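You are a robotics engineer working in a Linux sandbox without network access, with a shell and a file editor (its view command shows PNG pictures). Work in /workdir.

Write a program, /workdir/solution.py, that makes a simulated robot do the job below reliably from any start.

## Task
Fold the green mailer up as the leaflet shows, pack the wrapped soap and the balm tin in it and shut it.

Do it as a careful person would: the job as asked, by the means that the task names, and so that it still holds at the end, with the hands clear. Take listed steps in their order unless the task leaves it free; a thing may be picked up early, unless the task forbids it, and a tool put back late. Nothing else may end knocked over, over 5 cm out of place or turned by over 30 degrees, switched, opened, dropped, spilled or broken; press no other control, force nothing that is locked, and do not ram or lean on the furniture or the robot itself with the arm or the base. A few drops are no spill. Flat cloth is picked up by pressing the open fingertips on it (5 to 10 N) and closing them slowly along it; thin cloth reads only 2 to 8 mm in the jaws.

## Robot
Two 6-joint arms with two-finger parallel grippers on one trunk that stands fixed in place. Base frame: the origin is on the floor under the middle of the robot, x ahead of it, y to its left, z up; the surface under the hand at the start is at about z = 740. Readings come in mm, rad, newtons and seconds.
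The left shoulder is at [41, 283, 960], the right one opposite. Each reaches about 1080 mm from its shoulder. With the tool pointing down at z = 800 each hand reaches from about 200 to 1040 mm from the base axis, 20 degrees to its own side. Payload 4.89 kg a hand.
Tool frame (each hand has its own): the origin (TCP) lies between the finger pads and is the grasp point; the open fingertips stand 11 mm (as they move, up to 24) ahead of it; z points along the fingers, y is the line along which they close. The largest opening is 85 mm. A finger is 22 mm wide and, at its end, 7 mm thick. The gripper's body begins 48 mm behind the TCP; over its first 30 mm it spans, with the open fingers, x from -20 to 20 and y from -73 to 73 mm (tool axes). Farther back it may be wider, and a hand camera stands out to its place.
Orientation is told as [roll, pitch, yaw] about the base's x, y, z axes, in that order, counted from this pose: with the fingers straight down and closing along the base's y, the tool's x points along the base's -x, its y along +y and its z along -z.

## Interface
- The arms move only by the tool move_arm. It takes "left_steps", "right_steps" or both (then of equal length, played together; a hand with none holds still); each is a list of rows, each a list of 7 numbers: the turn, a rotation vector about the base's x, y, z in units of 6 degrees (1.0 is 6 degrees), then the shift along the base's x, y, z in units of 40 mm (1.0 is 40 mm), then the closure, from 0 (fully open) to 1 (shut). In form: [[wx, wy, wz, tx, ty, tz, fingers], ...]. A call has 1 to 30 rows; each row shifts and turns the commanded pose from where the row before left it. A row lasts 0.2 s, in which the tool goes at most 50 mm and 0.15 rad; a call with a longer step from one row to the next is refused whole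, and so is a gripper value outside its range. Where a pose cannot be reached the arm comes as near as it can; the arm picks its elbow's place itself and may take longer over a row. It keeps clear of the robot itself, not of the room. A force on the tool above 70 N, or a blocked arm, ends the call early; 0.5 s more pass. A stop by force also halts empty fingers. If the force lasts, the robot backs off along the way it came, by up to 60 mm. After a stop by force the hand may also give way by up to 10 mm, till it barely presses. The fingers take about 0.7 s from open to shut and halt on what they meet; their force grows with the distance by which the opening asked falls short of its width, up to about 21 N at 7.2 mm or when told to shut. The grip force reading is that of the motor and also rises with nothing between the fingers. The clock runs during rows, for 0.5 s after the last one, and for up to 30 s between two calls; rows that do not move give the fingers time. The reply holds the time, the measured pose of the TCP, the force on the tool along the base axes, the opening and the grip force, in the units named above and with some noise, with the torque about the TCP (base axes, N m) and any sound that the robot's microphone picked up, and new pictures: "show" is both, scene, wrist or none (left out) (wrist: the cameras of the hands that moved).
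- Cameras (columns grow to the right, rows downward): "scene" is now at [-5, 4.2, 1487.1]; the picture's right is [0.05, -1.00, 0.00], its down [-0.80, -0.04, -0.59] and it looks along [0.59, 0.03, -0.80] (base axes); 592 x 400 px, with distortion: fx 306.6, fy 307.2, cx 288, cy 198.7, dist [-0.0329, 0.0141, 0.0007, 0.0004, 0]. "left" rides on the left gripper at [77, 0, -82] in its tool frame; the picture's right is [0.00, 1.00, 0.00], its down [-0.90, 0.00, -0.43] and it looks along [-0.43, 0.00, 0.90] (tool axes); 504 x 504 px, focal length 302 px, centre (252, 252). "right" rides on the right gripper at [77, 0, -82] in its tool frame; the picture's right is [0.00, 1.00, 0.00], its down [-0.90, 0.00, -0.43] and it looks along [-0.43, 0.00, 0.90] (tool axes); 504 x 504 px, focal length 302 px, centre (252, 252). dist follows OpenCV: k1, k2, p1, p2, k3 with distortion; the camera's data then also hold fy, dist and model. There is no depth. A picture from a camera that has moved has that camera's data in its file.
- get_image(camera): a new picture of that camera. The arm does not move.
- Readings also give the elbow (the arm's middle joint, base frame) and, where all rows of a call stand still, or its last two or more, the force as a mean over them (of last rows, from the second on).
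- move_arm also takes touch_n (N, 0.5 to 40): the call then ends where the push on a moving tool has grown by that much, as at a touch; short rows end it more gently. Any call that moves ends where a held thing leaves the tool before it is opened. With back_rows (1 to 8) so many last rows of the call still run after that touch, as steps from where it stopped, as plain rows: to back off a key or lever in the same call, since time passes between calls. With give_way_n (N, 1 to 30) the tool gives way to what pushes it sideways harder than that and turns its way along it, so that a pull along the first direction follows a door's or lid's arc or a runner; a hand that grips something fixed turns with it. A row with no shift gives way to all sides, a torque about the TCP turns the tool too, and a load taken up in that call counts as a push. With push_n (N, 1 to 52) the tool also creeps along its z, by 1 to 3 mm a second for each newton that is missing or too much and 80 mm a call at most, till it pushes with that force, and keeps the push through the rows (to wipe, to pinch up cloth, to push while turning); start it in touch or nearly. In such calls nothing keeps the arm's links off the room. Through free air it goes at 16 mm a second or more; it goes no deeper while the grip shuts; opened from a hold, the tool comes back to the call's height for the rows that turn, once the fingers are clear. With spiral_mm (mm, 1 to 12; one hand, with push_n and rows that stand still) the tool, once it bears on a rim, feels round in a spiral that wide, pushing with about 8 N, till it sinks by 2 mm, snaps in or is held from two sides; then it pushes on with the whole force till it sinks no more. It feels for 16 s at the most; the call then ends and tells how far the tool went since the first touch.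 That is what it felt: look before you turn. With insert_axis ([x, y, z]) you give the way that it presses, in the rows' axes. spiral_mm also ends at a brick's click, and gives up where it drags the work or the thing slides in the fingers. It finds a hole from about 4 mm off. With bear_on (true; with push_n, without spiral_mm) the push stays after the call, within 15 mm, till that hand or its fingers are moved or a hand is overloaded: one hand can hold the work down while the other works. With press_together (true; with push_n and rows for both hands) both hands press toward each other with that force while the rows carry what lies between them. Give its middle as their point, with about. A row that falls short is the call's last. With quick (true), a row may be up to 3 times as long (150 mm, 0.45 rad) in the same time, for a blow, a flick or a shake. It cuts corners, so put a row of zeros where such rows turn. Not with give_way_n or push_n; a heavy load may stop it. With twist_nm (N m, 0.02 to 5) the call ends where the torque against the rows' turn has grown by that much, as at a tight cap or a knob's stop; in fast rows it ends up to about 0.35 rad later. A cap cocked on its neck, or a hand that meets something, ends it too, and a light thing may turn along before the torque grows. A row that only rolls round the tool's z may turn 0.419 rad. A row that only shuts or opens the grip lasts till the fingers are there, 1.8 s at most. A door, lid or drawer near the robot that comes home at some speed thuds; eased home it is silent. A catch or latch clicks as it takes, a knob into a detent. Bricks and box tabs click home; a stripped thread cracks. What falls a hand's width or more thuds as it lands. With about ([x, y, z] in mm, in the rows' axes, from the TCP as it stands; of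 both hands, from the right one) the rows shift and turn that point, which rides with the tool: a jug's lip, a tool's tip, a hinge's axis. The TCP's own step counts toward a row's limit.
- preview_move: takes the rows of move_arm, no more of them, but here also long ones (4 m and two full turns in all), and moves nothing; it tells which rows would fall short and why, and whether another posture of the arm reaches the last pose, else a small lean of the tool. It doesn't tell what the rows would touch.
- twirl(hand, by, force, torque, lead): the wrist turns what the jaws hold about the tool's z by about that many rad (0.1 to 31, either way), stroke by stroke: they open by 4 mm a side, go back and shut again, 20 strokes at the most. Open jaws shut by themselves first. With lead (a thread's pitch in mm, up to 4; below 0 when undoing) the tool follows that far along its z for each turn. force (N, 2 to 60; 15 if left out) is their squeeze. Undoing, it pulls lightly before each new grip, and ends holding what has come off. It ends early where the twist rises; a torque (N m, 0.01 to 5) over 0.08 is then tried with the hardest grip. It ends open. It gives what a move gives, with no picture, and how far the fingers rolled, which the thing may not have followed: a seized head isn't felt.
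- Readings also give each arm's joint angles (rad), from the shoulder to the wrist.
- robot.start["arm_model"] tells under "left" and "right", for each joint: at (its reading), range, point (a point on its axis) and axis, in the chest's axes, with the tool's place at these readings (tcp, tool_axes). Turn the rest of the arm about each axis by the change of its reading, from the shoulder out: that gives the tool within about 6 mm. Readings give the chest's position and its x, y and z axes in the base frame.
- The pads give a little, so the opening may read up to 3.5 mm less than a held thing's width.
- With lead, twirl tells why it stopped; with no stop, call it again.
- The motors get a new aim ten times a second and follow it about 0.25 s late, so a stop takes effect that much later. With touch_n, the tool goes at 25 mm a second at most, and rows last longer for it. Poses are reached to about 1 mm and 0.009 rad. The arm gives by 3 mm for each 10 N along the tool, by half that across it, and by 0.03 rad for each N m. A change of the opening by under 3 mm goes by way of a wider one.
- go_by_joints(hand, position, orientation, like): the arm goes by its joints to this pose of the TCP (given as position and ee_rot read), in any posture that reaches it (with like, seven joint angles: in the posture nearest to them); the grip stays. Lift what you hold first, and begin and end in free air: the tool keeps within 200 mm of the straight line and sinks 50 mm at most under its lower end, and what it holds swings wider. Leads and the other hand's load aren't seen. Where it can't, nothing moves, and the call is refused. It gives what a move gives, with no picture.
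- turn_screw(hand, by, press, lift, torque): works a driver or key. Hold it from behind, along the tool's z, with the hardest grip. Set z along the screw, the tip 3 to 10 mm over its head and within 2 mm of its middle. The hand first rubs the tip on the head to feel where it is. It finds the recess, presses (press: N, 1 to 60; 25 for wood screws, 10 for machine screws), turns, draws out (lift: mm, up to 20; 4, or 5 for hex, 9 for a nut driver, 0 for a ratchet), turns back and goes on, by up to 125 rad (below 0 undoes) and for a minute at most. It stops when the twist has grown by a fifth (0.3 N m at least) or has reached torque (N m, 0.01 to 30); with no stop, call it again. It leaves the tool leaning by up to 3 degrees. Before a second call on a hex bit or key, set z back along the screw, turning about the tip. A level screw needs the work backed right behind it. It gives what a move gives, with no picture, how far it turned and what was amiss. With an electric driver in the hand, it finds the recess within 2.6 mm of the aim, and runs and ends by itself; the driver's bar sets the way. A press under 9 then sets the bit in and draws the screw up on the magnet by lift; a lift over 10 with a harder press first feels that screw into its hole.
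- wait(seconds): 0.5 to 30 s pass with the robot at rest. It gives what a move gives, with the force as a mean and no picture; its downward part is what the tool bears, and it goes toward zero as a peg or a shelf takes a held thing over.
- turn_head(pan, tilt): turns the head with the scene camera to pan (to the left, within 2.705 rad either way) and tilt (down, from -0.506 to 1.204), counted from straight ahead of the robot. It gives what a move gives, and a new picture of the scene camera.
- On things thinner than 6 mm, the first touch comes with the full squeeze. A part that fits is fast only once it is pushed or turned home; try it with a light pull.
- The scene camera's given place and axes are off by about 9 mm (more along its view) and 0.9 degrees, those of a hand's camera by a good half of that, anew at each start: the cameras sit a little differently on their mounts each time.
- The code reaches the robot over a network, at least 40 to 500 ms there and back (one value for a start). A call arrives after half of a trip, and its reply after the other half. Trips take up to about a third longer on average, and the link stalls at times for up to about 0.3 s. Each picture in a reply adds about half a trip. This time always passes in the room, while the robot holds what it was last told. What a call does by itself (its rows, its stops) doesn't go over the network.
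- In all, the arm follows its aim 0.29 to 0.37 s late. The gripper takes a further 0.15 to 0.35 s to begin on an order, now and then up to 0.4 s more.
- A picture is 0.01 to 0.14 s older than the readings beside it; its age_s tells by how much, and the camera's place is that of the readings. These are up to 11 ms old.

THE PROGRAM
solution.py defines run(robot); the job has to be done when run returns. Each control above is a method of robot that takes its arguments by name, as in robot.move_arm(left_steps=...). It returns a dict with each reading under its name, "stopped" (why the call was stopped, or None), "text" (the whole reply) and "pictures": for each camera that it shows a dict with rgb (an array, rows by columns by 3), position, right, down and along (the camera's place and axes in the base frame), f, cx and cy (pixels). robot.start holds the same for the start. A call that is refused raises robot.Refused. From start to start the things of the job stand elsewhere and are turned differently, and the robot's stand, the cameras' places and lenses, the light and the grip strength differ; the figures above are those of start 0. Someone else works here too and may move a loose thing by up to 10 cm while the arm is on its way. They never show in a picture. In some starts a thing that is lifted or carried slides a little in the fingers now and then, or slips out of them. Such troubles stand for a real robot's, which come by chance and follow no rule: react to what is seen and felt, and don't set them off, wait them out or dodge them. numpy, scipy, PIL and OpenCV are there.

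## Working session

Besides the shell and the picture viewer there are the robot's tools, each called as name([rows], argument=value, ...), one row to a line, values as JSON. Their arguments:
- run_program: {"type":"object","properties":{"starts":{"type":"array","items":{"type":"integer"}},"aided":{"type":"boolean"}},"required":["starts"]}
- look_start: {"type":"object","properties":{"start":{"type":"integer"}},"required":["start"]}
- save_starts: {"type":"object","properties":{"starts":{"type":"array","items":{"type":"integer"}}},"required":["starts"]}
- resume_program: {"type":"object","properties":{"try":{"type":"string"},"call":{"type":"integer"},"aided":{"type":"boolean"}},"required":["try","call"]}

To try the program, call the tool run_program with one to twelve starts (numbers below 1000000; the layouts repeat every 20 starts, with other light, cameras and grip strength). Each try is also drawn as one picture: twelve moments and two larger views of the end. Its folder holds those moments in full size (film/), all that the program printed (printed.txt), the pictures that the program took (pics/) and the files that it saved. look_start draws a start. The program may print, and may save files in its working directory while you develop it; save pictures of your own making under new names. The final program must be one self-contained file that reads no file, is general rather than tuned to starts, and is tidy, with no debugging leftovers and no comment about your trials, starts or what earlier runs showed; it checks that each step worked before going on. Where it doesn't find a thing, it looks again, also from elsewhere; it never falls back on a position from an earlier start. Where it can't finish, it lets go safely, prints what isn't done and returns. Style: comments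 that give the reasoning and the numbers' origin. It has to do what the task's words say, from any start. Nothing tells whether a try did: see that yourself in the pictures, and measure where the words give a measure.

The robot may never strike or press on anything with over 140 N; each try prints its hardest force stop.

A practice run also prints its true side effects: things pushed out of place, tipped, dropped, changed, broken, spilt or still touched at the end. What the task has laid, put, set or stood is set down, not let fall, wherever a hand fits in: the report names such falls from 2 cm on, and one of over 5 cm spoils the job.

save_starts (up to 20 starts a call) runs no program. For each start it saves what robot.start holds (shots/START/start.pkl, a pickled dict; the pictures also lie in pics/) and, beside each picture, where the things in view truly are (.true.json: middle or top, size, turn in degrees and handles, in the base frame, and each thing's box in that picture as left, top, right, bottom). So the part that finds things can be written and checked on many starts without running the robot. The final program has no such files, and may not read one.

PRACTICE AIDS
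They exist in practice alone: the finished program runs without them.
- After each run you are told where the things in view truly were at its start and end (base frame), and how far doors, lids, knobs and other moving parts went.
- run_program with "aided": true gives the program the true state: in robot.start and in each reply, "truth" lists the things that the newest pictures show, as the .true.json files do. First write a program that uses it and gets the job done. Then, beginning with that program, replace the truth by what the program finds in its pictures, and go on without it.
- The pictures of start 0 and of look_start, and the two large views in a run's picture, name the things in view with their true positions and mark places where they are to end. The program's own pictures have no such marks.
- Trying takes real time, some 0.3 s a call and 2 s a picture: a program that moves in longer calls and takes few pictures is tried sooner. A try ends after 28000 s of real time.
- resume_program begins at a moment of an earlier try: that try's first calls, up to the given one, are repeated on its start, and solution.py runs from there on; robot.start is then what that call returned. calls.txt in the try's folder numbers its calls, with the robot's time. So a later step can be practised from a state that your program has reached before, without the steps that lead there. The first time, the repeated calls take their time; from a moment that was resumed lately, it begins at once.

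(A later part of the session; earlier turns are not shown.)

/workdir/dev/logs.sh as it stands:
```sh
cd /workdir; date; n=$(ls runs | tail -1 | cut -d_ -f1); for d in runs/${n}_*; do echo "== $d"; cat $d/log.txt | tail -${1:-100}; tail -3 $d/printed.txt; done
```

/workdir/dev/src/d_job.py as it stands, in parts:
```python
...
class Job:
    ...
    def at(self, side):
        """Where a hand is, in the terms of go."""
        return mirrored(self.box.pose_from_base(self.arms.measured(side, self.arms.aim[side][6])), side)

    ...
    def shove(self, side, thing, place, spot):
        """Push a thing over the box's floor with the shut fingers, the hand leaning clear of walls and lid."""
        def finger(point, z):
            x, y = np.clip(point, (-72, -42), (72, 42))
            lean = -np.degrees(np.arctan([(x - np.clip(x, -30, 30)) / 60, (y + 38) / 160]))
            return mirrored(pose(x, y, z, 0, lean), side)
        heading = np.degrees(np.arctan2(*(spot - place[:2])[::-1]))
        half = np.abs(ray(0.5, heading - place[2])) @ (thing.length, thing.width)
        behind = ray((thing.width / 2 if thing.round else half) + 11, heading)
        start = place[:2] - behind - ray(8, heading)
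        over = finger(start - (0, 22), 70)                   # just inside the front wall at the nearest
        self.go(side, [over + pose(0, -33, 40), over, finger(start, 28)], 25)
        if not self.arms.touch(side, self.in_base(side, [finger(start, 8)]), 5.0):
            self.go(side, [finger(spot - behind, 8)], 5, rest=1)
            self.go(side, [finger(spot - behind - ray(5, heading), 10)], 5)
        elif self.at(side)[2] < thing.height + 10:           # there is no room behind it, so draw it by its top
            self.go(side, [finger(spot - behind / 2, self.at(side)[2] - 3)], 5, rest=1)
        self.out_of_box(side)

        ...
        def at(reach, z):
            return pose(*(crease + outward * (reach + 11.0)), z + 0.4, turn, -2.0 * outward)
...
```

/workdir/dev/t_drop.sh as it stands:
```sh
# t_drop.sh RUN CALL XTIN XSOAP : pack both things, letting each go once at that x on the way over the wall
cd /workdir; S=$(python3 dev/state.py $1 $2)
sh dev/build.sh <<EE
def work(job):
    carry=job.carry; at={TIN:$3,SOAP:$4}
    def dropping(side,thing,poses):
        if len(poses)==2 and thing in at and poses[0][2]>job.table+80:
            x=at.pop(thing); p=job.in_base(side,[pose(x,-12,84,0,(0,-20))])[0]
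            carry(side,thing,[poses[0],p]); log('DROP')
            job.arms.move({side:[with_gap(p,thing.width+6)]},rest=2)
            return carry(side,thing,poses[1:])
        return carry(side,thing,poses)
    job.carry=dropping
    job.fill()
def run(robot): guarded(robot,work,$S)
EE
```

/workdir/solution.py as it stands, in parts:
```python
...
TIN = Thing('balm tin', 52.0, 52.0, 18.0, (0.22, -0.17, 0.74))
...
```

```bash
cd /workdir; sh dev/logs.sh | grep -vE ': *$|FIT|changed by' | tail -n +6 | cut -c1-130
```

```text
#216 t449 pick:   AIMr[0,0,-1,0,0,0,9]
#217 t452 carry:  B=89 rfe=90 AIMr[0,1,0,0,0,0,9]
#221 t457 carry:  box[0,2,0,0,0]  AIMr[-1,1,-1,0,0,0,9]
DROP
#222 t459 lay_in:  box[0,2,0,0,0] 
#223 t460 carry:  box[0,2,0,0,0] 
#224 t462 out_of_box:  box[0,2,0,0,0] 
#225 t465 look:  box[0,2,0,0,0] 
  balm tin by right: [ 531.2 -190.1    0. ] true [532.0, -190.0, 751.0] 113.0 tilt 0
#230 t473 shove:   AIMr[0,1,14,0,0,0,0]
#231 t476 shove:  box[-9,16,0,6,0] 
#232 t478 out_of_box:  box[-9,16,0,6,0] 
#233 t482 look:  box[-9,16,0,6,0] 
  balm tin by right: [ 584.6 -167.4    0. ] true [586.0, -166.0, 751.0] 120.0 tilt 0
  wrapped soap by left: [525. 389.  50.] true [526.0, 391.0, 750.0] 51.0 tilt 0
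#242 t498 pick:   AIMl[-1,0,0,0,0,0,9]
#243 t502 carry:   AIMl[0,-1,0,0,0,0,9]
#247 t508 carry:  box[-2,0,0,0,0] lbe=90 AIMl[-1,1,0,0,0,0,9]
DROP
#248 t510 lay_in:  box[-2,0,0,0,0] 
#249 t511 carry:  box[-2,0,0,0,0] 
#250 t513 out_of_box:  box[-2,0,0,0,0] 
#251 t516 look:  box[-2,0,0,0,0] 
  wrapped soap by left: [546.9 -71.1   1. ] true [547.0, -70.0, 752.0] 3.0 tilt 0
#256 t524 shove:   AIMl[-1,0,16,0,0,0,0]
#257 t526 shove: Lf[-2,-2,6] box[28,19,0,-1,0] 
#258 t528 out_of_box:  box[28,19,0,-1,0] 
#259 t532 look:  box[28,19,0,-1,0] 
  wrapped soap by left: [569.8 -95.7   0. ] true [570.0, -94.0, 752.0] 1.0 tilt 0
#264 t539 shove:   AIMl[0,0,16,0,0,0,0]
#265 t542 shove: Lf[-2,-1,5] box[24,17,0,0,0] 
#266 t544 out_of_box:  box[24,17,0,0,0] 
#267 t548 look:  box[24,17,0,0,0] 
  wrapped soap by left: [ 595.7 -120.    -2. ] true [589.0, -118.0, 752.0] -1.0 tilt 0
#272 t555 shove:   AIMl[-1,1,17,0,0,0,0]
#273 t557 shove: Lf[-2,-1,5] box[31,9,0,-2,0] 
#274 t559 out_of_box:  box[31,9,0,-2,0] 
#275 t563 look:  box[31,9,0,-2,0] 
  wrapped soap by left: [ 606.5 -151.5  176. ] true [600.0, -150.0, 752.0] -3.0 tilt 0
#280 t570 shove:   AIMl[1,-1,18,0,0,0,0]
#281 t572 shove: Lf[-1,-1,4] box[27,6,0,-2,0] 
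#282 t574 out_of_box:  box[27,6,0,-2,0] 
#283 t578 look:  box[27,6,0,-2,0] 
  wrapped soap by left: [ 612.6 -179.8  174. ] true [607.0, -178.0, 752.0] -5.0 tilt 0
#287 t584 shove:   AIMl[-13,2,29,0,5,0,0]
  !! left hand out of reach, approached as far as the arm can: row 20 (row 20: the arm would meet the other arm; short by 9.0 mm a
#288 t585 shove:   AIMl[-14,2,29,0,5,0,0]
  !! left hand out of reach, approached as far as the arm can: row 1 (row 1: the arm would meet the other arm; short by 16.0 mm an
#289 t586 shove:   AIMl[-14,2,29,0,5,0,0]
  !! left hand out of reach, approached as far as the arm can: row 1 (row 1: the arm would meet the other arm; short by 16.0 mm an
#290 t587 shove:   AIMl[-14,2,29,0,5,0,0]
  !! left hand out of reach, approached as far as the arm can: row 1 (row 1: the arm would meet the other arm; short by 16.0 mm an
#291 t588 shove:   AIMl[-14,2,29,0,5,0,0]
  !! left hand out of reach, approached as far as the arm can: row 1 (row 1: the arm would meet the other arm; short by 15.0 mm an
ck
    self.shove(side, thing, place, goal)
    ~~~~~~~~~~^^^^^^^^^^^^^^^^^^^^^^^^^^
  File "solution.py", line 921, in shove
    self.go(side, [over + pose(0, -33, 40), over, finger(start, 28)], 25)
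    ~~~~~~~^^^^^^^^^^^^^^^^^^^^^^^^^^^^^^^^^^^^^^^^^^^^^^^^^^^^^^^^^^^^^^
  File "solution.py", line 622, in go
    self.arms.move({side: self.in_base(side, poses)}, step, rest)
    ~~~~~~~~~~~~~~^^^^^^^^^^^^^^^^^^^^^^^^^^^^^^^^^^^^^^^^^^^^^^^
  File "solution.py", line 574, in move
    raise Stopped('a move was cut short: ' + why)
<run_path>.Stopped: a move was cut short: a pose was out of reach
```

```bash
cd /workdir; python3 - <<'E'
p='dev/src/d_job.py'; s=open(p).read()
def sub(a,b):
    global s
    assert s.count(a)==1,(s.count(a),a); s=s.replace(a,b)
sub('''        elif self.at(side)[2] < thing.height + 10:           # there is no room behind it, so draw it by its top
''','''        elif thing is TIN and self.at(side)[2] < thing.height + 10:
            # With no room behind it, the smooth tin is drawn by its top; paper would take the box along.
''')
open(p,'w').write(s)
E
cat dev/src/[a-d]_*.py > solution.py; python3 -m py_compile solution.py; awk 'length>120' solution.py; diff -r dev/src_042 dev/src | grep -c '^[<>]'; sed -n '/def out_of_box/,/def fill/p' solution.py; rm -rf dev/src_046; cp -r dev/src dev/src_046; cp solution.py dev/final_046.py
```

```text
33
    def out_of_box(self, side):
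        """Up and toward the robot, from under the flap."""
        here = self.at(side)
        up = here + pose(0, -0.36, 1) * max(72 - here[2], 0)
        up[1] = max(up[1], -40)                              # the fingers stay inside the front wall
        self.go(side, [up, up + pose(0, -30, 35)], 20)

    def seen_inside(self, side, thing):
        """A thing's x, y and turn in the mailer's frame, or None if it is not in the box."""
        for shift in (pose(0, 0, 0), pose(-25, -10, 25)):
            self.look(side, INSIDE_VIEW + shift)
            place = find_thing(self.picture(HANDS[side]), thing, self.table + CARD, self.box.origin, 75.0)
            if place is not None:
                return np.r_[self.box.from_base((*place[:2], 0))[:2], place[2] - self.box.yaw]
        return None

    def shove(self, side, thing, place, spot):
        """Push a thing over the box's floor with the shut fingers, the hand leaning clear of walls and lid."""
        def finger(point, z):
            x, y = np.clip(point, (-72, -42), (72, 42))
            lean = -np.degrees(np.arctan([(x - np.clip(x, -30, 30)) / 60, (y + 38) / 160]))
            return mirrored(pose(x, y, z, 0, lean), side)
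        heading = np.degrees(np.arctan2(*(spot - place[:2])[::-1]))
        half = np.abs(ray(0.5, heading - place[2])) @ (thing.length, thing.width)
        behind = ray((thing.width / 2 if thing.round else half) + 11, heading)
        start = place[:2] - behind - ray(8, heading)
        over = finger(start - (0, 22), 70)                   # just inside the front wall at the nearest
        self.go(side, [over + pose(0, -33, 40), over, finger(start, 28)], 25)
        if not self.arms.touch(side, self.in_base(side, [finger(start, 8)]), 5.0):
            self.go(side, [finger(spot - behind, 8)], 5, rest=1)
            self.go(side, [finger(spot - behind - ray(5, heading), 10)], 5)
        elif thing is TIN and self.at(side)[2] < thing.height + 10:
            # With no room behind it, the smooth tin is drawn by its top; paper would take the box along.
            self.go(side, [finger(spot - behind / 2, self.at(side)[2] - 3)], 5, rest=1)
        self.out_of_box(side)

    def pack(self, thing, spot, within):
        """Lay a thing in the box and push it to within so many mm of a spot; nearer the back wall is as good."""
        place = None
        for _ in range(7):
            if place is None:
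                side = self.pick(thing, 20)                  # leaning, the hand passes under the lid's flap
                self.lay_in(side, thing, spot)
            else:
                goal = np.array([spot[0], max(spot[1], place[1])])
                if np.linalg.norm(place[:2] - goal) < within:
                    break
                self.shove(side, thing, place, goal)
            place = self.seen_inside(side, thing)
            if place is None:
                self.go(side, [BESIDE_BOX])
                self.places[thing] = self.search(thing)
        if place is None:
            raise Failed(f'the {thing.name} could not be laid in the box')
        self.go(side, [BESIDE_BOX])

    def fill(self):
```

run_program(starts=[2012,2013,2014,2015,2016,2017,2018,2019,2020,2021,2022,2023])

```text
start 2012: the program ran to its end; ended at 711 s after 333 calls; force stops 0; side effects: none; picture: runs/046_start2012/film.png
truly, at the start (base frame, mm): green mailer middle [688.0, 77.0, 741.0], turned -105.0 degrees; wrapped soap middle [688.0, 414.0, 750.0], turned 155.0 degrees; green mailer inside top [692.0, 76.0, 742.0], turned -105.0 degrees; balm tin middle [762.0, -152.0, 749.0], turned -16.0 degrees; green mailer right inner wall middle [639.0, -107.0, 741.0], turned to 0.0 degrees (shut 90.0, open 0.0); green mailer right wall top middle [648.0, -75.0, 741.0], turned to 0.0 degrees (shut 90.0, open 0.0); green mailer right outer wall middle [657.0, -41.0, 741.0], turned to -0.0 degrees (shut 90.0, open 0.0); green mailer right front ear middle [576.0, -10.0, 741.0], turned to -0.0 degrees (shut 90.0, open 0.0); green mailer right back ear middle [743.0, -54.0, 741.0], turned to 0.0 degrees (shut 90.0, open 0.0); green mailer right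 lid wing middle [831.0, -71.0, 741.0], turned to 0.0 degrees (shut 90.0, open 0.0); green mailer front wall middle [604.0, 100.0, 741.0], turned to 0.0 degrees (shut 90.0, open 0.0); green mailer back wall middle [774.0, 54.0, 741.0], turned to -0.0 degrees (shut 90.0, open 0.0); green mailer left front ear middle [634.0, 209.0, 741.0], turned to -0.0 degrees (shut 90.0, open 0.0); green mailer left inner wall middle [738.0, 262.0, 741.0], turned to 0.0 degrees (shut 90.0, open 0.0); green mailer lid middle [857.0, 32.0, 741.0], turned to -0.0 degrees (shut 90.0, open 0.0); green mailer left wall top middle [729.0, 229.0, 741.0], turned to 0.0 degrees (shut 90.0, open 0.0)
truly, at the end (base frame, mm): green mailer middle [620.0, -125.0, 741.0], turned -89.0 degrees; wrapped soap middle [623.0, -106.0, 752.0], turned -178.0 degrees; balm tin middle [648.0, -167.0, 751.0], turned -11.0 degrees; green mailer right wall top middle [622.0, -213.0, 805.0], turned to 88.0 degrees (shut 90.0, open 0.0); green mailer right front ear middle [589.0, -214.0, 773.0], turned to 89.5 degrees (shut 90.0, open 0.0); green mailer right outer wall middle [622.0, -216.0, 773.0], turned to 89.6 degrees (shut 90.0, open 0.0); green mailer right lid wing middle [623.0, -204.0, 781.0], turned to 97.4 degrees (shut 90.0, open 0.0); green mailer right inner wall middle [622.0, -211.0, 774.0], turned to 91.3 degrees (shut 90.0, open 0.0); green mailer lid middle [623.0, -125.0, 805.0], turned to 91.4 degrees (shut 90.0, open 0.0); green mailer tuck flap middle [567.0, -126.0, 776.0], turned to 87.8 degrees (shut 90.0, open 0.0); green mailer front wall middle [562.0, -126.0, 773.0], turned to 87.0 degrees (shut 90.0, open 0.0); green mailer back wall middle [677.0, -123.0, 773.0], turned to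 88.4 degrees (shut 90.0, open 0.0); green mailer left wall top middle [618.0, -36.0, 805.0], turned to 85.8 degrees (shut 90.0, open 0.0)
truly, parts that move: green mailer right inner wall turns from 90 (shut) to 0 (open) degrees: 0 at the start, 0 to 129.5 on the way, 91.3 at the end; green mailer right wall top turns from 90 (shut) to 0 (open) degrees: 0 at the start, 0 to 91.5 on the way, 88 at the end; green mailer right outer wall turns from 90 (shut) to 0 (open) degrees: -0 at the start, -0 to 90.4 on the way, 89.6 at the end; green mailer right front ear turns from 90 (shut) to 0 (open) degrees: -0 at the start, -30.7 to 168.6 on the way, 89.5 at the end; green mailer right back ear turns from 90 (shut) to 0 (open) degrees: 0 at the start, -36.9 to 160.5 on the way, 89.5 at the end; green mailer right lid wing turns from 90 (shut) to 0 (open) degrees: 0 at the start, 0 to 170.9 on the way, 97.4 at the end; green mailer front wall turns from 90 (shut) to 0 (open) degrees: 0 at the start, 0 to 154.5 on the way, 87 at the end; green mailer back wall turns from 90 (shut) to 0 (open) degrees: -0 at the start, -0 to 155.9 on the way, 88.4 at the end
The mailer is folded, packed and shut.

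start 2013: the program ran to its end; ended at 700 s after 337 calls; force stops 1, the hardest at 70 N; side effects: none; picture: runs/046_start2013/film.png
truly, at the start (base frame, mm): green mailer middle [527.0, 81.0, 741.0], turned -168.0 degrees; wrapped soap middle [525.0, 337.0, 750.0], turned -128.0 degrees; green mailer inside top [528.0, 77.0, 742.0], turned -168.0 degrees; balm tin middle [529.0, -277.0, 749.0], turned -46.0 degrees; leaflet middle [825.0, 404.0, 873.0], turned -94.0 degrees; green mailer tuck flap middle [579.0, -172.0, 741.0], turned to -0.0 degrees (shut 90.0, open 0.0); green mailer lid middle [562.0, -90.0, 741.0], turned to -0.0 degrees (shut 90.0, open 0.0); green mailer right lid wing middle [458.0, -113.0, 741.0], turned to 0.0 degrees (shut 90.0, open 0.0); green mailer back wall middle [545.0, -5.0, 741.0], turned to -0.0 degrees (shut 90.0, open 0.0); green mailer left lid wing middle [667.0, -69.0, 741.0], turned to 0.0 degrees (shut 90.0, open 0.0); green mailer right back ear middle [433.0, -26.0, 741.0], turned to 0.0 degrees (shut 90.0, open 0.0); green mailer left back ear middle [655.0, 20.0, 741.0], turned to 0.0 degrees (shut 90.0, open 0.0); green mailer left front ear middle [620.0, 189.0, 741.0], turned to -0.0 degrees (shut 90.0, open 0.0); green mailer right outer wall middle [406.0, 56.0, 741.0], turned to -0.0 degrees (shut 90.0, open 0.0); green mailer right wall top middle [373.0, 49.0, 741.0], turned to 0.0 degrees (shut 90.0, open 0.0); green mailer left inner wall middle [714.0, 120.0, 741.0], turned to 0.0 degrees (shut 90.0, open 0.0)
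truly, at the end (base frame, mm): green mailer middle [527.0, -128.0, 741.0], turned -92.0 degrees; wrapped soap middle [530.0, -110.0, 752.0], turned 178.0 degrees; balm tin middle [554.0, -174.0, 751.0], turned -38.0 degrees; green mailer right wall top middle [525.0, -217.0, 805.0], turned to 84.6 degrees (shut 90.0, open 0.0); green mailer right back ear middle [557.0, -218.0, 772.0], turned to 89.5 degrees (shut 90.0, open 0.0); green mailer right outer wall middle [525.0, -219.0, 773.0], turned to 89.6 degrees (shut 90.0, open 0.0); green mailer right lid wing middle [528.0, -208.0, 781.0], turned to 96.4 degrees (shut 90.0, open 0.0); green mailer right inner wall middle [525.0, -214.0, 774.0], turned to 94.8 degrees (shut 90.0, open 0.0); green mailer right front ear middle [491.0, -216.0, 773.0], turned to 89.5 degrees (shut 90.0, open 0.0); leaflet middle [825.0, 404.0, 873.0], turned -94.0 degrees; green mailer lid middle [531.0, -129.0, 805.0], turned to 92.5 degrees (shut 90.0, open 0.0); green mailer back wall middle [584.0, -130.0, 773.0], turned to 87.6 degrees (shut 90.0, open 0.0); green mailer tuck flap middle [474.0, -127.0, 776.0], turned to 86.6 degrees (shut 90.0, open 0.0); green mailer front wall middle [469.0, -127.0, 773.0], turned to 86.3 degrees (shut 90.0, open 0.0); green mailer left wall top middle [529.0, -40.0, 805.0], turned to 91.4 degrees (shut 90.0, open 0.0)
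truly, parts that move: green mailer tuck flap turns from 90 (shut) to 0 (open) degrees: -0 at the start, -0 to 104.7 on the way, 86.6 at the end; green mailer lid turns from 90 (shut) to 0 (open) degrees: -0 at the start, -5.9 to 92.5 on the way, 92.5 at the end; green mailer right lid wing turns from 90 (shut) to 0 (open) degrees: 0 at the start, 0 to 169.5 on the way, 96.4 at the end; green mailer back wall turns from 90 (shut) to 0 (open) degrees: -0 at the start, -0 to 158 on the way, 87.6 at the end; green mailer left lid wing turns from 90 (shut) to 0 (open) degrees: 0 at the start, 0 to 172 on the way, 96.8 at the end; green mailer right back ear turns from 90 (shut) to 0 (open) degrees: 0 at the start, -44.7 to 161.5 on the way, 89.5 at the end; green mailer left back ear turns from 90 (shut) to 0 (open) degrees: 0 at the start, -44.8 to 164.5 on the way, 89.5 at the end; green mailer left front ear turns from 90 (shut) to 0 (open) degrees: -0 at the start, -28.8 to 162 on the way, 89.5 at the end
The mailer is folded, packed and shut.

start 2014: the program ran to its end; ended at 672 s after 339 calls; force stops 0; side effects: none; picture: runs/046_start2014/film.png
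truly, at the start (base frame, mm): green mailer middle [584.0, -52.0, 741.0], turned 23.0 degrees; wrapped soap middle [499.0, 351.0, 750.0], turned 61.0 degrees; green mailer inside top [583.0, -48.0, 742.0], turned 23.0 degrees; balm tin middle [753.0, -229.0, 749.0], turned -87.0 degrees; green mailer front wall middle [618.0, -133.0, 741.0], turned to 0.0 degrees (shut 90.0, open 0.0); green mailer right lid wing middle [615.0, 151.0, 741.0], turned to 0.0 degrees (shut 90.0, open 0.0); green mailer left front ear middle [513.0, -175.0, 741.0], turned to -0.0 degrees (shut 90.0, open 0.0); green mailer tuck flap middle [485.0, 187.0, 741.0], turned to -0.0 degrees (shut 90.0, open 0.0); leaflet middle [859.0, 355.0, 873.0], turned -75.0 degrees; green mailer right front ear middle [722.0, -88.0, 741.0], turned to -0.0 degrees (shut 90.0, open 0.0); green mailer lid middle [517.0, 109.0, 741.0], turned to -0.0 degrees (shut 90.0, open 0.0); green mailer left outer wall middle [471.0, -99.0, 741.0], turned to -0.0 degrees (shut 90.0, open 0.0); green mailer right back ear middle [656.0, 71.0, 741.0], turned to 0.0 degrees (shut 90.0, open 0.0); green mailer left wall top middle [439.0, -113.0, 741.0], turned to 0.0 degrees (shut 90.0, open 0.0); green mailer left inner wall middle [408.0, -126.0, 741.0], turned to 0.0 degrees (shut 90.0, open 0.0); green mailer right outer wall middle [698.0, -5.0, 741.0], turned to -0.0 degrees (shut 90.0, open 0.0)
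truly, at the end (base frame, mm): green mailer middle [538.0, -125.0, 741.0], turned -90.0 degrees; wrapped soap middle [540.0, -108.0, 752.0], turned 180.0 degrees; balm tin middle [563.0, -171.0, 751.0], turned -86.0 degrees; green mailer right wall top middle [537.0, -213.0, 805.0], turned to 89.6 degrees (shut 90.0, open 0.0); green mailer right outer wall middle [537.0, -216.0, 773.0], turned to 89.6 degrees (shut 90.0, open 0.0); green mailer right lid wing middle [540.0, -204.0, 781.0], turned to 96.5 degrees (shut 90.0, open 0.0); green mailer right back ear middle [569.0, -214.0, 772.0], turned to 89.5 degrees (shut 90.0, open 0.0); green mailer right inner wall middle [537.0, -211.0, 774.0], turned to 89.7 degrees (shut 90.0, open 0.0); green mailer right front ear middle [504.0, -213.0, 773.0], turned to 89.5 degrees (shut 90.0, open 0.0); leaflet middle [859.0, 355.0, 873.0], turned -75.0 degrees; green mailer lid middle [541.0, -125.0, 805.0], turned to 92.4 degrees (shut 90.0, open 0.0); green mailer back wall middle [595.0, -125.0, 773.0], turned to 88.0 degrees (shut 90.0, open 0.0); green mailer tuck flap middle [485.0, -124.0, 775.0], turned to 86.8 degrees (shut 90.0, open 0.0); green mailer front wall middle [479.0, -124.0, 773.0], turned to 86.1 degrees (shut 90.0, open 0.0); green mailer left wall top middle [538.0, -36.0, 805.0], turned to 92.9 degrees (shut 90.0, open 0.0)
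truly, parts that move: green mailer front wall turns from 90 (shut) to 0 (open) degrees: 0 at the start, 0 to 153.4 on the way, 86.1 at the end; green mailer right lid wing turns from 90 (shut) to 0 (open) degrees: 0 at the start, 0 to 170.1 on the way, 96.5 at the end; green mailer left front ear turns from 90 (shut) to 0 (open) degrees: -0 at the start, -27.6 to 163.9 on the way, 89.5 at the end; green mailer tuck flap turns from 90 (shut) to 0 (open) degrees: -0 at the start, -0 to 105.4 on the way, 86.8 at the end; green mailer right front ear turns from 90 (shut) to 0 (open) degrees: -0 at the start, -27.6 to 165 on the way, 89.5 at the end; green mailer lid turns from 90 (shut) to 0 (open) degrees: -0 at the start, -5 to 92.4 on the way, 92.4 at the end; green mailer left outer wall turns from 90 (shut) to 0 (open) degrees: -0 at the start, -0.1 to 90.4 on the way, 89.6 at the end; green mailer right back ear turns from 90 (shut) to 0 (open) degrees: 0 at the start, -35.2 to 161.1 on the way, 89.5 at the end
The mailer is folded, packed and shut.

start 2015: the program ran to its end; ended at 765 s after 325 calls; force stops 0; side effects: none; picture: runs/046_start2015/film.png
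truly, at the start (base frame, mm): green mailer middle [572.0, 152.0, 741.0], turned 171.0 degrees; wrapped soap middle [540.0, 345.0, 750.0], turned 174.0 degrees; green mailer inside top [571.0, 148.0, 742.0], turned 171.0 degrees; balm tin middle [516.0, -283.0, 749.0], turned 145.0 degrees; green mailer right front ear middle [474.0, 255.0, 741.0], turned to -0.0 degrees (shut 90.0, open 0.0); green mailer front wall middle [586.0, 238.0, 741.0], turned to 0.0 degrees (shut 90.0, open 0.0); green mailer right outer wall middle [450.0, 171.0, 741.0], turned to -0.0 degrees (shut 90.0, open 0.0); green mailer right wall top middle [416.0, 176.0, 741.0], turned to -0.0 degrees (shut 90.0, open 0.0); green mailer right inner wall middle [383.0, 182.0, 741.0], turned to -0.0 degrees (shut 90.0, open 0.0); green mailer left front ear middle [697.0, 219.0, 741.0], turned to -0.0 degrees (shut 90.0, open 0.0); green mailer tuck flap middle [531.0, -104.0, 741.0], turned to -0.0 degrees (shut 90.0, open 0.0); green mailer left lid wing middle [649.0, -39.0, 741.0], turned to 0.0 degrees (shut 90.0, open 0.0); green mailer right back ear middle [446.0, 84.0, 741.0], turned to 0.0 degrees (shut 90.0, open 0.0); green mailer lid middle [544.0, -21.0, 741.0], turned to -0.0 degrees (shut 90.0, open 0.0); green mailer back wall middle [558.0, 65.0, 741.0], turned to -0.0 degrees (shut 90.0, open 0.0); green mailer left outer wall middle [693.0, 132.0, 741.0], turned to -0.0 degrees (shut 90.0, open 0.0)
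truly, at the end (base frame, mm): green mailer middle [525.0, -130.0, 741.0], turned -90.0 degrees; wrapped soap middle [529.0, -111.0, 752.0], turned 180.0 degrees; balm tin middle [548.0, -174.0, 751.0], turned 143.0 degrees; green mailer right wall top middle [524.0, -219.0, 805.0], turned to 84.9 degrees (shut 90.0, open 0.0); green mailer right outer wall middle [524.0, -221.0, 773.0], turned to 89.6 degrees (shut 90.0, open 0.0); green mailer right back ear middle [557.0, -219.0, 772.0], turned to 89.5 degrees (shut 90.0, open 0.0); green mailer right lid wing middle [527.0, -209.0, 781.0], turned to 98.9 degrees (shut 90.0, open 0.0); green mailer right inner wall middle [524.0, -216.0, 774.0], turned to 94.5 degrees (shut 90.0, open 0.0); green mailer right front ear middle [492.0, -219.0, 773.0], turned to 89.5 degrees (shut 90.0, open 0.0); green mailer lid middle [528.0, -130.0, 804.0], turned to 92.9 degrees (shut 90.0, open 0.0); leaflet middle [883.0, 413.0, 873.0], turned -93.0 degrees; green mailer back wall middle [582.0, -130.0, 773.0], turned to 87.6 degrees (shut 90.0, open 0.0); green mailer tuck flap middle [472.0, -130.0, 775.0], turned to 86.3 degrees (shut 90.0, open 0.0); green mailer front wall middle [467.0, -130.0, 773.0], turned to 87.2 degrees (shut 90.0, open 0.0); green mailer left wall top middle [525.0, -42.0, 805.0], turned to 91.2 degrees (shut 90.0, open 0.0)
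truly, parts that move: green mailer right front ear turns from 90 (shut) to 0 (open) degrees: -0 at the start, -31.2 to 166.3 on the way, 89.5 at the end; green mailer front wall turns from 90 (shut) to 0 (open) degrees: 0 at the start, 0 to 154.7 on the way, 87.2 at the end; green mailer right outer wall turns from 90 (shut) to 0 (open) degrees: -0 at the start, -0.1 to 90.4 on the way, 89.6 at the end; green mailer right wall top turns from 90 (shut) to 0 (open) degrees: -0 at the start, -0 to 88.1 on the way, 84.9 at the end; green mailer right inner wall turns from 90 (shut) to 0 (open) degrees: -0 at the start, -0 to 129.1 on the way, 94.5 at the end; green mailer left front ear turns from 90 (shut) to 0 (open) degrees: -0 at the start, -31.3 to 166.8 on the way, 89.5 at the end; green mailer tuck flap turns from 90 (shut) to 0 (open) degrees: -0 at the start, -0 to 108.7 on the way, 86.3 at the end; green mailer left lid wing turns from 90 (shut) to 0 (open) degrees: 0 at the start, 0 to 172 on the way, 99 at the end
The mailer is folded, packed and shut.

start 2016: the program ran to its end; ended at 715 s after 333 calls; force stops 0; side effects: none; picture: runs/046_start2016/film.png
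truly, at the start (base frame, mm): green mailer middle [563.0, 19.0, 741.0], turned 157.0 degrees; wrapped soap middle [469.0, 270.0, 750.0], turned -118.0 degrees; green mailer inside top [561.0, 15.0, 742.0], turned 157.0 degrees; balm tin middle [709.0, -375.0, 749.0], turned -162.0 degrees; green mailer left lid wing middle [591.0, -185.0, 741.0], turned to 0.0 degrees (shut 90.0, open 0.0); green mailer tuck flap middle [460.0, -219.0, 741.0], turned to -0.0 degrees (shut 90.0, open 0.0); green mailer left back ear middle [633.0, -106.0, 741.0], turned to 0.0 degrees (shut 90.0, open 0.0); green mailer lid middle [494.0, -142.0, 741.0], turned to -0.0 degrees (shut 90.0, open 0.0); green mailer right front ear middle [493.0, 143.0, 741.0], turned to -0.0 degrees (shut 90.0, open 0.0); green mailer back wall middle [528.0, -62.0, 741.0], turned to -0.0 degrees (shut 90.0, open 0.0); green mailer front wall middle [598.0, 99.0, 741.0], turned to 0.0 degrees (shut 90.0, open 0.0); green mailer right outer wall middle [450.0, 67.0, 741.0], turned to -0.0 degrees (shut 90.0, open 0.0); green mailer left wall top middle [707.0, -44.0, 741.0], turned to 0.0 degrees (shut 90.0, open 0.0); green mailer right wall top middle [418.0, 81.0, 741.0], turned to -0.0 degrees (shut 90.0, open 0.0); green mailer left outer wall middle [676.0, -30.0, 741.0], turned to -0.0 degrees (shut 90.0, open 0.0); green mailer left inner wall middle [738.0, -57.0, 741.0], turned to 0.0 degrees (shut 90.0, open 0.0)
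truly, at the end (base frame, mm): green mailer middle [530.0, -126.0, 741.0], turned -90.0 degrees; wrapped soap middle [529.0, -105.0, 752.0], turned -1.0 degrees; balm tin middle [556.0, -168.0, 751.0], turned -164.0 degrees; green mailer right wall top middle [529.0, -214.0, 805.0], turned to 92.6 degrees (shut 90.0, open 0.0); green mailer right outer wall middle [529.0, -217.0, 773.0], turned to 89.6 degrees (shut 90.0, open 0.0); green mailer right back ear middle [562.0, -215.0, 773.0], turned to 89.5 degrees (shut 90.0, open 0.0); green mailer right lid wing middle [533.0, -205.0, 780.0], turned to 97.9 degrees (shut 90.0, open 0.0); green mailer right inner wall middle [529.0, -212.0, 773.0], turned to 86.8 degrees (shut 90.0, open 0.0); green mailer right front ear middle [496.0, -214.0, 773.0], turned to 89.5 degrees (shut 90.0, open 0.0); leaflet middle [839.0, 398.0, 873.0], turned -93.0 degrees; green mailer lid middle [534.0, -126.0, 804.0], turned to 93.9 degrees (shut 90.0, open 0.0); green mailer back wall middle [588.0, -126.0, 773.0], turned to 87.2 degrees (shut 90.0, open 0.0); green mailer tuck flap middle [478.0, -125.0, 774.0], turned to 85.3 degrees (shut 90.0, open 0.0); green mailer front wall middle [472.0, -125.0, 773.0], turned to 87.0 degrees (shut 90.0, open 0.0); green mailer left wall top middle [531.0, -37.0, 805.0], turned to 91.4 degrees (shut 90.0, open 0.0)
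truly, parts that move: green mailer left lid wing turns from 90 (shut) to 0 (open) degrees: 0 at the start, 0 to 172 on the way, 98.5 at the end; green mailer tuck flap turns from 90 (shut) to 0 (open) degrees: -0 at the start, -0 to 106.9 on the way, 85.3 at the end; green mailer left back ear turns from 90 (shut) to 0 (open) degrees: 0 at the start, -40.2 to 159.7 on the way, 89.8 at the end; green mailer lid turns from 90 (shut) to 0 (open) degrees: -0 at the start, -7 to 93.9 on the way, 93.9 at the end; green mailer right front ear turns from 90 (shut) to 0 (open) degrees: -0 at the start, -31.4 to 162.4 on the way, 89.5 at the end; green mailer back wall turns from 90 (shut) to 0 (open) degrees: -0 at the start, -0 to 156.8 on the way, 87.2 at the end; green mailer front wall turns from 90 (shut) to 0 (open) degrees: 0 at the start, 0 to 154.8 on the way, 87 at the end; green mailer right outer wall turns from 90 (shut) to 0 (open) degrees: -0 at the start, -0 to 90.5 on the way, 89.6 at the end
The mailer is folded, packed and shut.

start 2017: the program ran to its end; ended at 664 s after 323 calls; force stops 0; side effects: none; picture: runs/046_start2017/film.png
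truly, at the start (base frame, mm): green mailer middle [533.0, 85.0, 741.0], turned -104.0 degrees; wrapped soap middle [609.0, 376.0, 750.0], turned 128.0 degrees; green mailer inside top [537.0, 84.0, 742.0], turned -104.0 degrees; balm tin middle [676.0, -230.0, 749.0], turned 102.0 degrees; green mailer left inner wall middle [580.0, 270.0, 741.0], turned to 0.0 degrees (shut 90.0, open 0.0); green mailer left wall top middle [572.0, 237.0, 741.0], turned to 0.0 degrees (shut 90.0, open 0.0); green mailer left outer wall middle [564.0, 204.0, 741.0], turned to -0.0 degrees (shut 90.0, open 0.0); green mailer right back ear middle [589.0, -46.0, 741.0], turned to 0.0 degrees (shut 90.0, open 0.0); green mailer left back ear middle [645.0, 173.0, 741.0], turned to 0.0 degrees (shut 90.0, open 0.0); green mailer right lid wing middle [678.0, -62.0, 741.0], turned to 0.0 degrees (shut 90.0, open 0.0); green mailer right inner wall middle [487.0, -101.0, 741.0], turned to 0.0 degrees (shut 90.0, open 0.0); green mailer right wall top middle [495.0, -68.0, 741.0], turned to 0.0 degrees (shut 90.0, open 0.0); leaflet middle [919.0, 448.0, 873.0], turned -87.0 degrees; green mailer left front ear middle [477.0, 216.0, 741.0], turned to -0.0 degrees (shut 90.0, open 0.0); green mailer right outer wall middle [503.0, -35.0, 741.0], turned to -0.0 degrees (shut 90.0, open 0.0); green mailer left lid wing middle [730.0, 145.0, 741.0], turned to 0.0 degrees (shut 90.0, open 0.0)
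truly, at the end (base frame, mm): green mailer middle [528.0, -127.0, 741.0], turned -88.0 degrees; wrapped soap middle [526.0, -109.0, 752.0], turned -178.0 degrees; balm tin middle [557.0, -172.0, 751.0], turned 111.0 degrees; green mailer right wall top middle [531.0, -216.0, 805.0], turned to 85.5 degrees (shut 90.0, open 0.0); green mailer right outer wall middle [532.0, -218.0, 773.0], turned to 89.6 degrees (shut 90.0, open 0.0); green mailer right lid wing middle [533.0, -207.0, 781.0], turned to 95.2 degrees (shut 90.0, open 0.0); green mailer right back ear middle [564.0, -214.0, 772.0], turned to 89.5 degrees (shut 90.0, open 0.0); green mailer right inner wall middle [531.0, -213.0, 774.0], turned to 93.8 degrees (shut 90.0, open 0.0); green mailer right front ear middle [499.0, -217.0, 773.0], turned to 89.5 degrees (shut 90.0, open 0.0); green mailer lid middle [531.0, -127.0, 805.0], turned to 92.0 degrees (shut 90.0, open 0.0); green mailer back wall middle [585.0, -125.0, 773.0], turned to 88.2 degrees (shut 90.0, open 0.0); green mailer tuck flap middle [475.0, -129.0, 776.0], turned to 87.1 degrees (shut 90.0, open 0.0); green mailer front wall middle [470.0, -129.0, 773.0], turned to 87.0 degrees (shut 90.0, open 0.0); green mailer left wall top middle [525.0, -38.0, 805.0], turned to 93.5 degrees (shut 90.0, open 0.0); leaflet middle [919.0, 448.0, 873.0], turned -87.0 degrees
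truly, parts that move: green mailer left inner wall turns from 90 (shut) to 0 (open) degrees: 0 at the start, 0 to 128.7 on the way, 85.8 at the end; green mailer left wall top turns from 90 (shut) to 0 (open) degrees: 0 at the start, 0 to 95.5 on the way, 93.5 at the end; green mailer left outer wall turns from 90 (shut) to 0 (open) degrees: -0 at the start, -0.1 to 90.4 on the way, 89.6 at the end; green mailer right back ear turns from 90 (shut) to 0 (open) degrees: 0 at the start, -39.4 to 163.2 on the way, 89.5 at the end; green mailer left back ear turns from 90 (shut) to 0 (open) degrees: 0 at the start, -39.4 to 160.7 on the way, 90 at the end; green mailer right lid wing turns from 90 (shut) to 0 (open) degrees: 0 at the start, 0 to 167.7 on the way, 95.2 at the end; green mailer right inner wall turns from 90 (shut) to 0 (open) degrees: 0 at the start, 0 to 128.1 on the way, 93.8 at the end; green mailer right wall top turns from 90 (shut) to 0 (open) degrees: 0 at the start, 0 to 88.5 on the way, 85.5 at the end
The mailer is folded, packed and shut.

start 2018: the program ran to its end; ended at 723 s after 361 calls; force stops 0; side effects: none; picture: runs/046_start2018/film.png
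truly, at the start (base frame, mm): green mailer middle [517.0, -81.0, 741.0], turned 18.0 degrees; wrapped soap middle [597.0, 311.0, 750.0], turned -71.0 degrees; green mailer inside top [516.0, -78.0, 742.0], turned 18.0 degrees; balm tin middle [462.0, -315.0, 749.0], turned -75.0 degrees; green mailer right lid wing middle [564.0, 119.0, 741.0], turned to 0.0 degrees (shut 90.0, open 0.0); green mailer lid middle [463.0, 85.0, 741.0], turned to -0.0 degrees (shut 90.0, open 0.0); green mailer right back ear middle [598.0, 36.0, 741.0], turned to 0.0 degrees (shut 90.0, open 0.0); green mailer tuck flap middle [437.0, 164.0, 741.0], turned to -0.0 degrees (shut 90.0, open 0.0); green mailer back wall middle [490.0, 2.0, 741.0], turned to -0.0 degrees (shut 90.0, open 0.0); green mailer front wall middle [545.0, -165.0, 741.0], turned to 0.0 degrees (shut 90.0, open 0.0); green mailer right outer wall middle [634.0, -43.0, 741.0], turned to -0.0 degrees (shut 90.0, open 0.0); green mailer right wall top middle [667.0, -32.0, 741.0], turned to 0.0 degrees (shut 90.0, open 0.0); green mailer left lid wing middle [361.0, 53.0, 741.0], turned to 0.0 degrees (shut 90.0, open 0.0); green mailer right front ear middle [652.0, -128.0, 741.0], turned to -0.0 degrees (shut 90.0, open 0.0); green mailer right inner wall middle [699.0, -22.0, 741.0], turned to 0.0 degrees (shut 90.0, open 0.0); green mailer left front ear middle [437.0, -199.0, 741.0], turned to -0.0 degrees (shut 90.0, open 0.0)
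truly, at the end (base frame, mm): green mailer middle [528.0, -176.0, 741.0], turned -88.0 degrees; wrapped soap middle [529.0, -156.0, 752.0], turned 2.0 degrees; balm tin middle [555.0, -220.0, 751.0], turned -71.0 degrees; green mailer right wall top middle [531.0, -265.0, 805.0], turned to 85.9 degrees (shut 90.0, open 0.0); green mailer right lid wing middle [534.0, -255.0, 780.0], turned to 97.3 degrees (shut 90.0, open 0.0); green mailer right outer wall middle [531.0, -267.0, 773.0], turned to 89.6 degrees (shut 90.0, open 0.0); green mailer right back ear middle [563.0, -263.0, 772.0], turned to 89.5 degrees (shut 90.0, open 0.0); green mailer right inner wall middle [531.0, -262.0, 774.0], turned to 93.4 degrees (shut 90.0, open 0.0); green mailer right front ear middle [498.0, -266.0, 773.0], turned to 89.5 degrees (shut 90.0, open 0.0); green mailer lid middle [531.0, -176.0, 804.0], turned to 93.6 degrees (shut 90.0, open 0.0); leaflet middle [846.0, 260.0, 873.0], turned -103.0 degrees; green mailer back wall middle [585.0, -174.0, 773.0], turned to 87.7 degrees (shut 90.0, open 0.0); green mailer tuck flap middle [475.0, -178.0, 774.0], turned to 85.6 degrees (shut 90.0, open 0.0); green mailer front wall middle [470.0, -178.0, 773.0], turned to 86.4 degrees (shut 90.0, open 0.0); green mailer left wall top middle [524.0, -87.0, 805.0], turned to 93.0 degrees (shut 90.0, open 0.0); green mailer left lid wing middle [528.0, -96.0, 780.0], turned to 96.8 degrees (shut 90.0, open 0.0)
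truly, parts that move: green mailer right lid wing turns from 90 (shut) to 0 (open) degrees: 0 at the start, 0 to 171.4 on the way, 97.3 at the end; green mailer lid turns from 90 (shut) to 0 (open) degrees: -0 at the start, -7.1 to 93.6 on the way, 93.6 at the end; green mailer right back ear turns from 90 (shut) to 0 (open) degrees: 0 at the start, -40.2 to 164.2 on the way, 89.5 at the end; green mailer tuck flap turns from 90 (shut) to 0 (open) degrees: -0 at the start, -0 to 104.4 on the way, 85.6 at the end; green mailer back wall turns from 90 (shut) to 0 (open) degrees: -0 at the start, -0 to 156.8 on the way, 87.7 at the end; green mailer front wall turns from 90 (shut) to 0 (open) degrees: 0 at the start, 0 to 154 on the way, 86.4 at the end; green mailer right outer wall turns from 90 (shut) to 0 (open) degrees: -0 at the start, -0.1 to 90.4 on the way, 89.6 at the end; green mailer right wall top turns from 90 (shut) to 0 (open) degrees: 0 at the start, -0.1 to 88.9 on the way, 85.9 at the end
The mailer is folded, packed and shut.

start 2019: the program ran to its end; ended at 665 s after 316 calls; force stops 0; side effects: none; picture: runs/046_start2019/film.png
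truly, at the start (base frame, mm): green mailer middle [441.0, -97.0, 741.0], turned -127.0 degrees; wrapped soap middle [487.0, 281.0, 750.0], turned -167.0 degrees; green mailer inside top [445.0, -99.0, 742.0], turned -127.0 degrees; balm tin middle [376.0, -428.0, 749.0], turned 52.0 degrees; green mailer right lid wing middle [519.0, -288.0, 741.0], turned to 0.0 degrees (shut 90.0, open 0.0); green mailer right back ear middle [443.0, -239.0, 741.0], turned to 0.0 degrees (shut 90.0, open 0.0); green mailer lid middle [582.0, -201.0, 741.0], turned to -0.0 degrees (shut 90.0, open 0.0); green mailer tuck flap middle [649.0, -251.0, 741.0], turned to -0.0 degrees (shut 90.0, open 0.0); green mailer right inner wall middle [327.0, -250.0, 741.0], turned to 0.0 degrees (shut 90.0, open 0.0); green mailer right wall top middle [347.0, -223.0, 741.0], turned to 0.0 degrees (shut 90.0, open 0.0); green mailer right outer wall middle [368.0, -196.0, 741.0], turned to -0.0 degrees (shut 90.0, open 0.0); green mailer back wall middle [512.0, -150.0, 741.0], turned to -0.0 degrees (shut 90.0, open 0.0); green mailer left inner wall middle [556.0, 56.0, 741.0], turned to 0.0 degrees (shut 90.0, open 0.0); green mailer left wall top middle [535.0, 29.0, 741.0], turned to 0.0 degrees (shut 90.0, open 0.0); green mailer left outer wall middle [515.0, 2.0, 741.0], turned to -0.0 degrees (shut 90.0, open 0.0); green mailer left front ear middle [440.0, 45.0, 741.0], turned to -0.0 degrees (shut 90.0, open 0.0)
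truly, at the end (base frame, mm): green mailer middle [513.0, -136.0, 741.0], turned -91.0 degrees; wrapped soap middle [516.0, -119.0, 752.0], turned 179.0 degrees; balm tin middle [538.0, -182.0, 751.0], turned 52.0 degrees; green mailer right wall top middle [512.0, -225.0, 805.0], turned to 86.2 degrees (shut 90.0, open 0.0); leaflet middle [790.0, 313.0, 873.0], turned -74.0 degrees; green mailer right back ear middle [545.0, -225.0, 773.0], turned to 89.5 degrees (shut 90.0, open 0.0); green mailer right outer wall middle [512.0, -227.0, 773.0], turned to 89.6 degrees (shut 90.0, open 0.0); green mailer right lid wing middle [516.0, -216.0, 779.0], turned to 96.8 degrees (shut 90.0, open 0.0); green mailer right inner wall middle [512.0, -222.0, 774.0], turned to 93.2 degrees (shut 90.0, open 0.0); green mailer lid middle [517.0, -136.0, 803.0], turned to 94.4 degrees (shut 90.0, open 0.0); green mailer back wall middle [571.0, -137.0, 773.0], turned to 87.3 degrees (shut 90.0, open 0.0); green mailer tuck flap middle [461.0, -135.0, 773.0], turned to 84.8 degrees (shut 90.0, open 0.0); green mailer front wall middle [456.0, -135.0, 773.0], turned to 87.3 degrees (shut 90.0, open 0.0); green mailer left wall top middle [514.0, -47.0, 805.0], turned to 90.0 degrees (shut 90.0, open 0.0)
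truly, parts that move: green mailer right lid wing turns from 90 (shut) to 0 (open) degrees: 0 at the start, 0 to 169.8 on the way, 96.8 at the end; green mailer right back ear turns from 90 (shut) to 0 (open) degrees: 0 at the start, -36.9 to 164.5 on the way, 89.5 at the end; green mailer lid turns from 90 (shut) to 0 (open) degrees: -0 at the start, -4.4 to 94.4 on the way, 94.4 at the end; green mailer tuck flap turns from 90 (shut) to 0 (open) degrees: -0 at the start, -0 to 107.1 on the way, 84.8 at the end; green mailer right inner wall turns from 90 (shut) to 0 (open) degrees: 0 at the start, 0 to 128.5 on the way, 93.2 at the end; green mailer right wall top turns from 90 (shut) to 0 (open) degrees: 0 at the start, 0 to 88.9 on the way, 86.2 at the end; green mailer right outer wall turns from 90 (shut) to 0 (open) degrees: -0 at the start, -0.1 to 90.5 on the way, 89.6 at the end; green mailer back wall turns from 90 (shut) to 0 (open) degrees: -0 at the start, -0 to 155.9 on the way, 87.3 at the end
The mailer is folded, packed and shut.

start 2020: the program ran to its end; ended at 803 s after 356 calls; force stops 1, the hardest at 70 N; side effects: none; picture: runs/046_start2020/film.png
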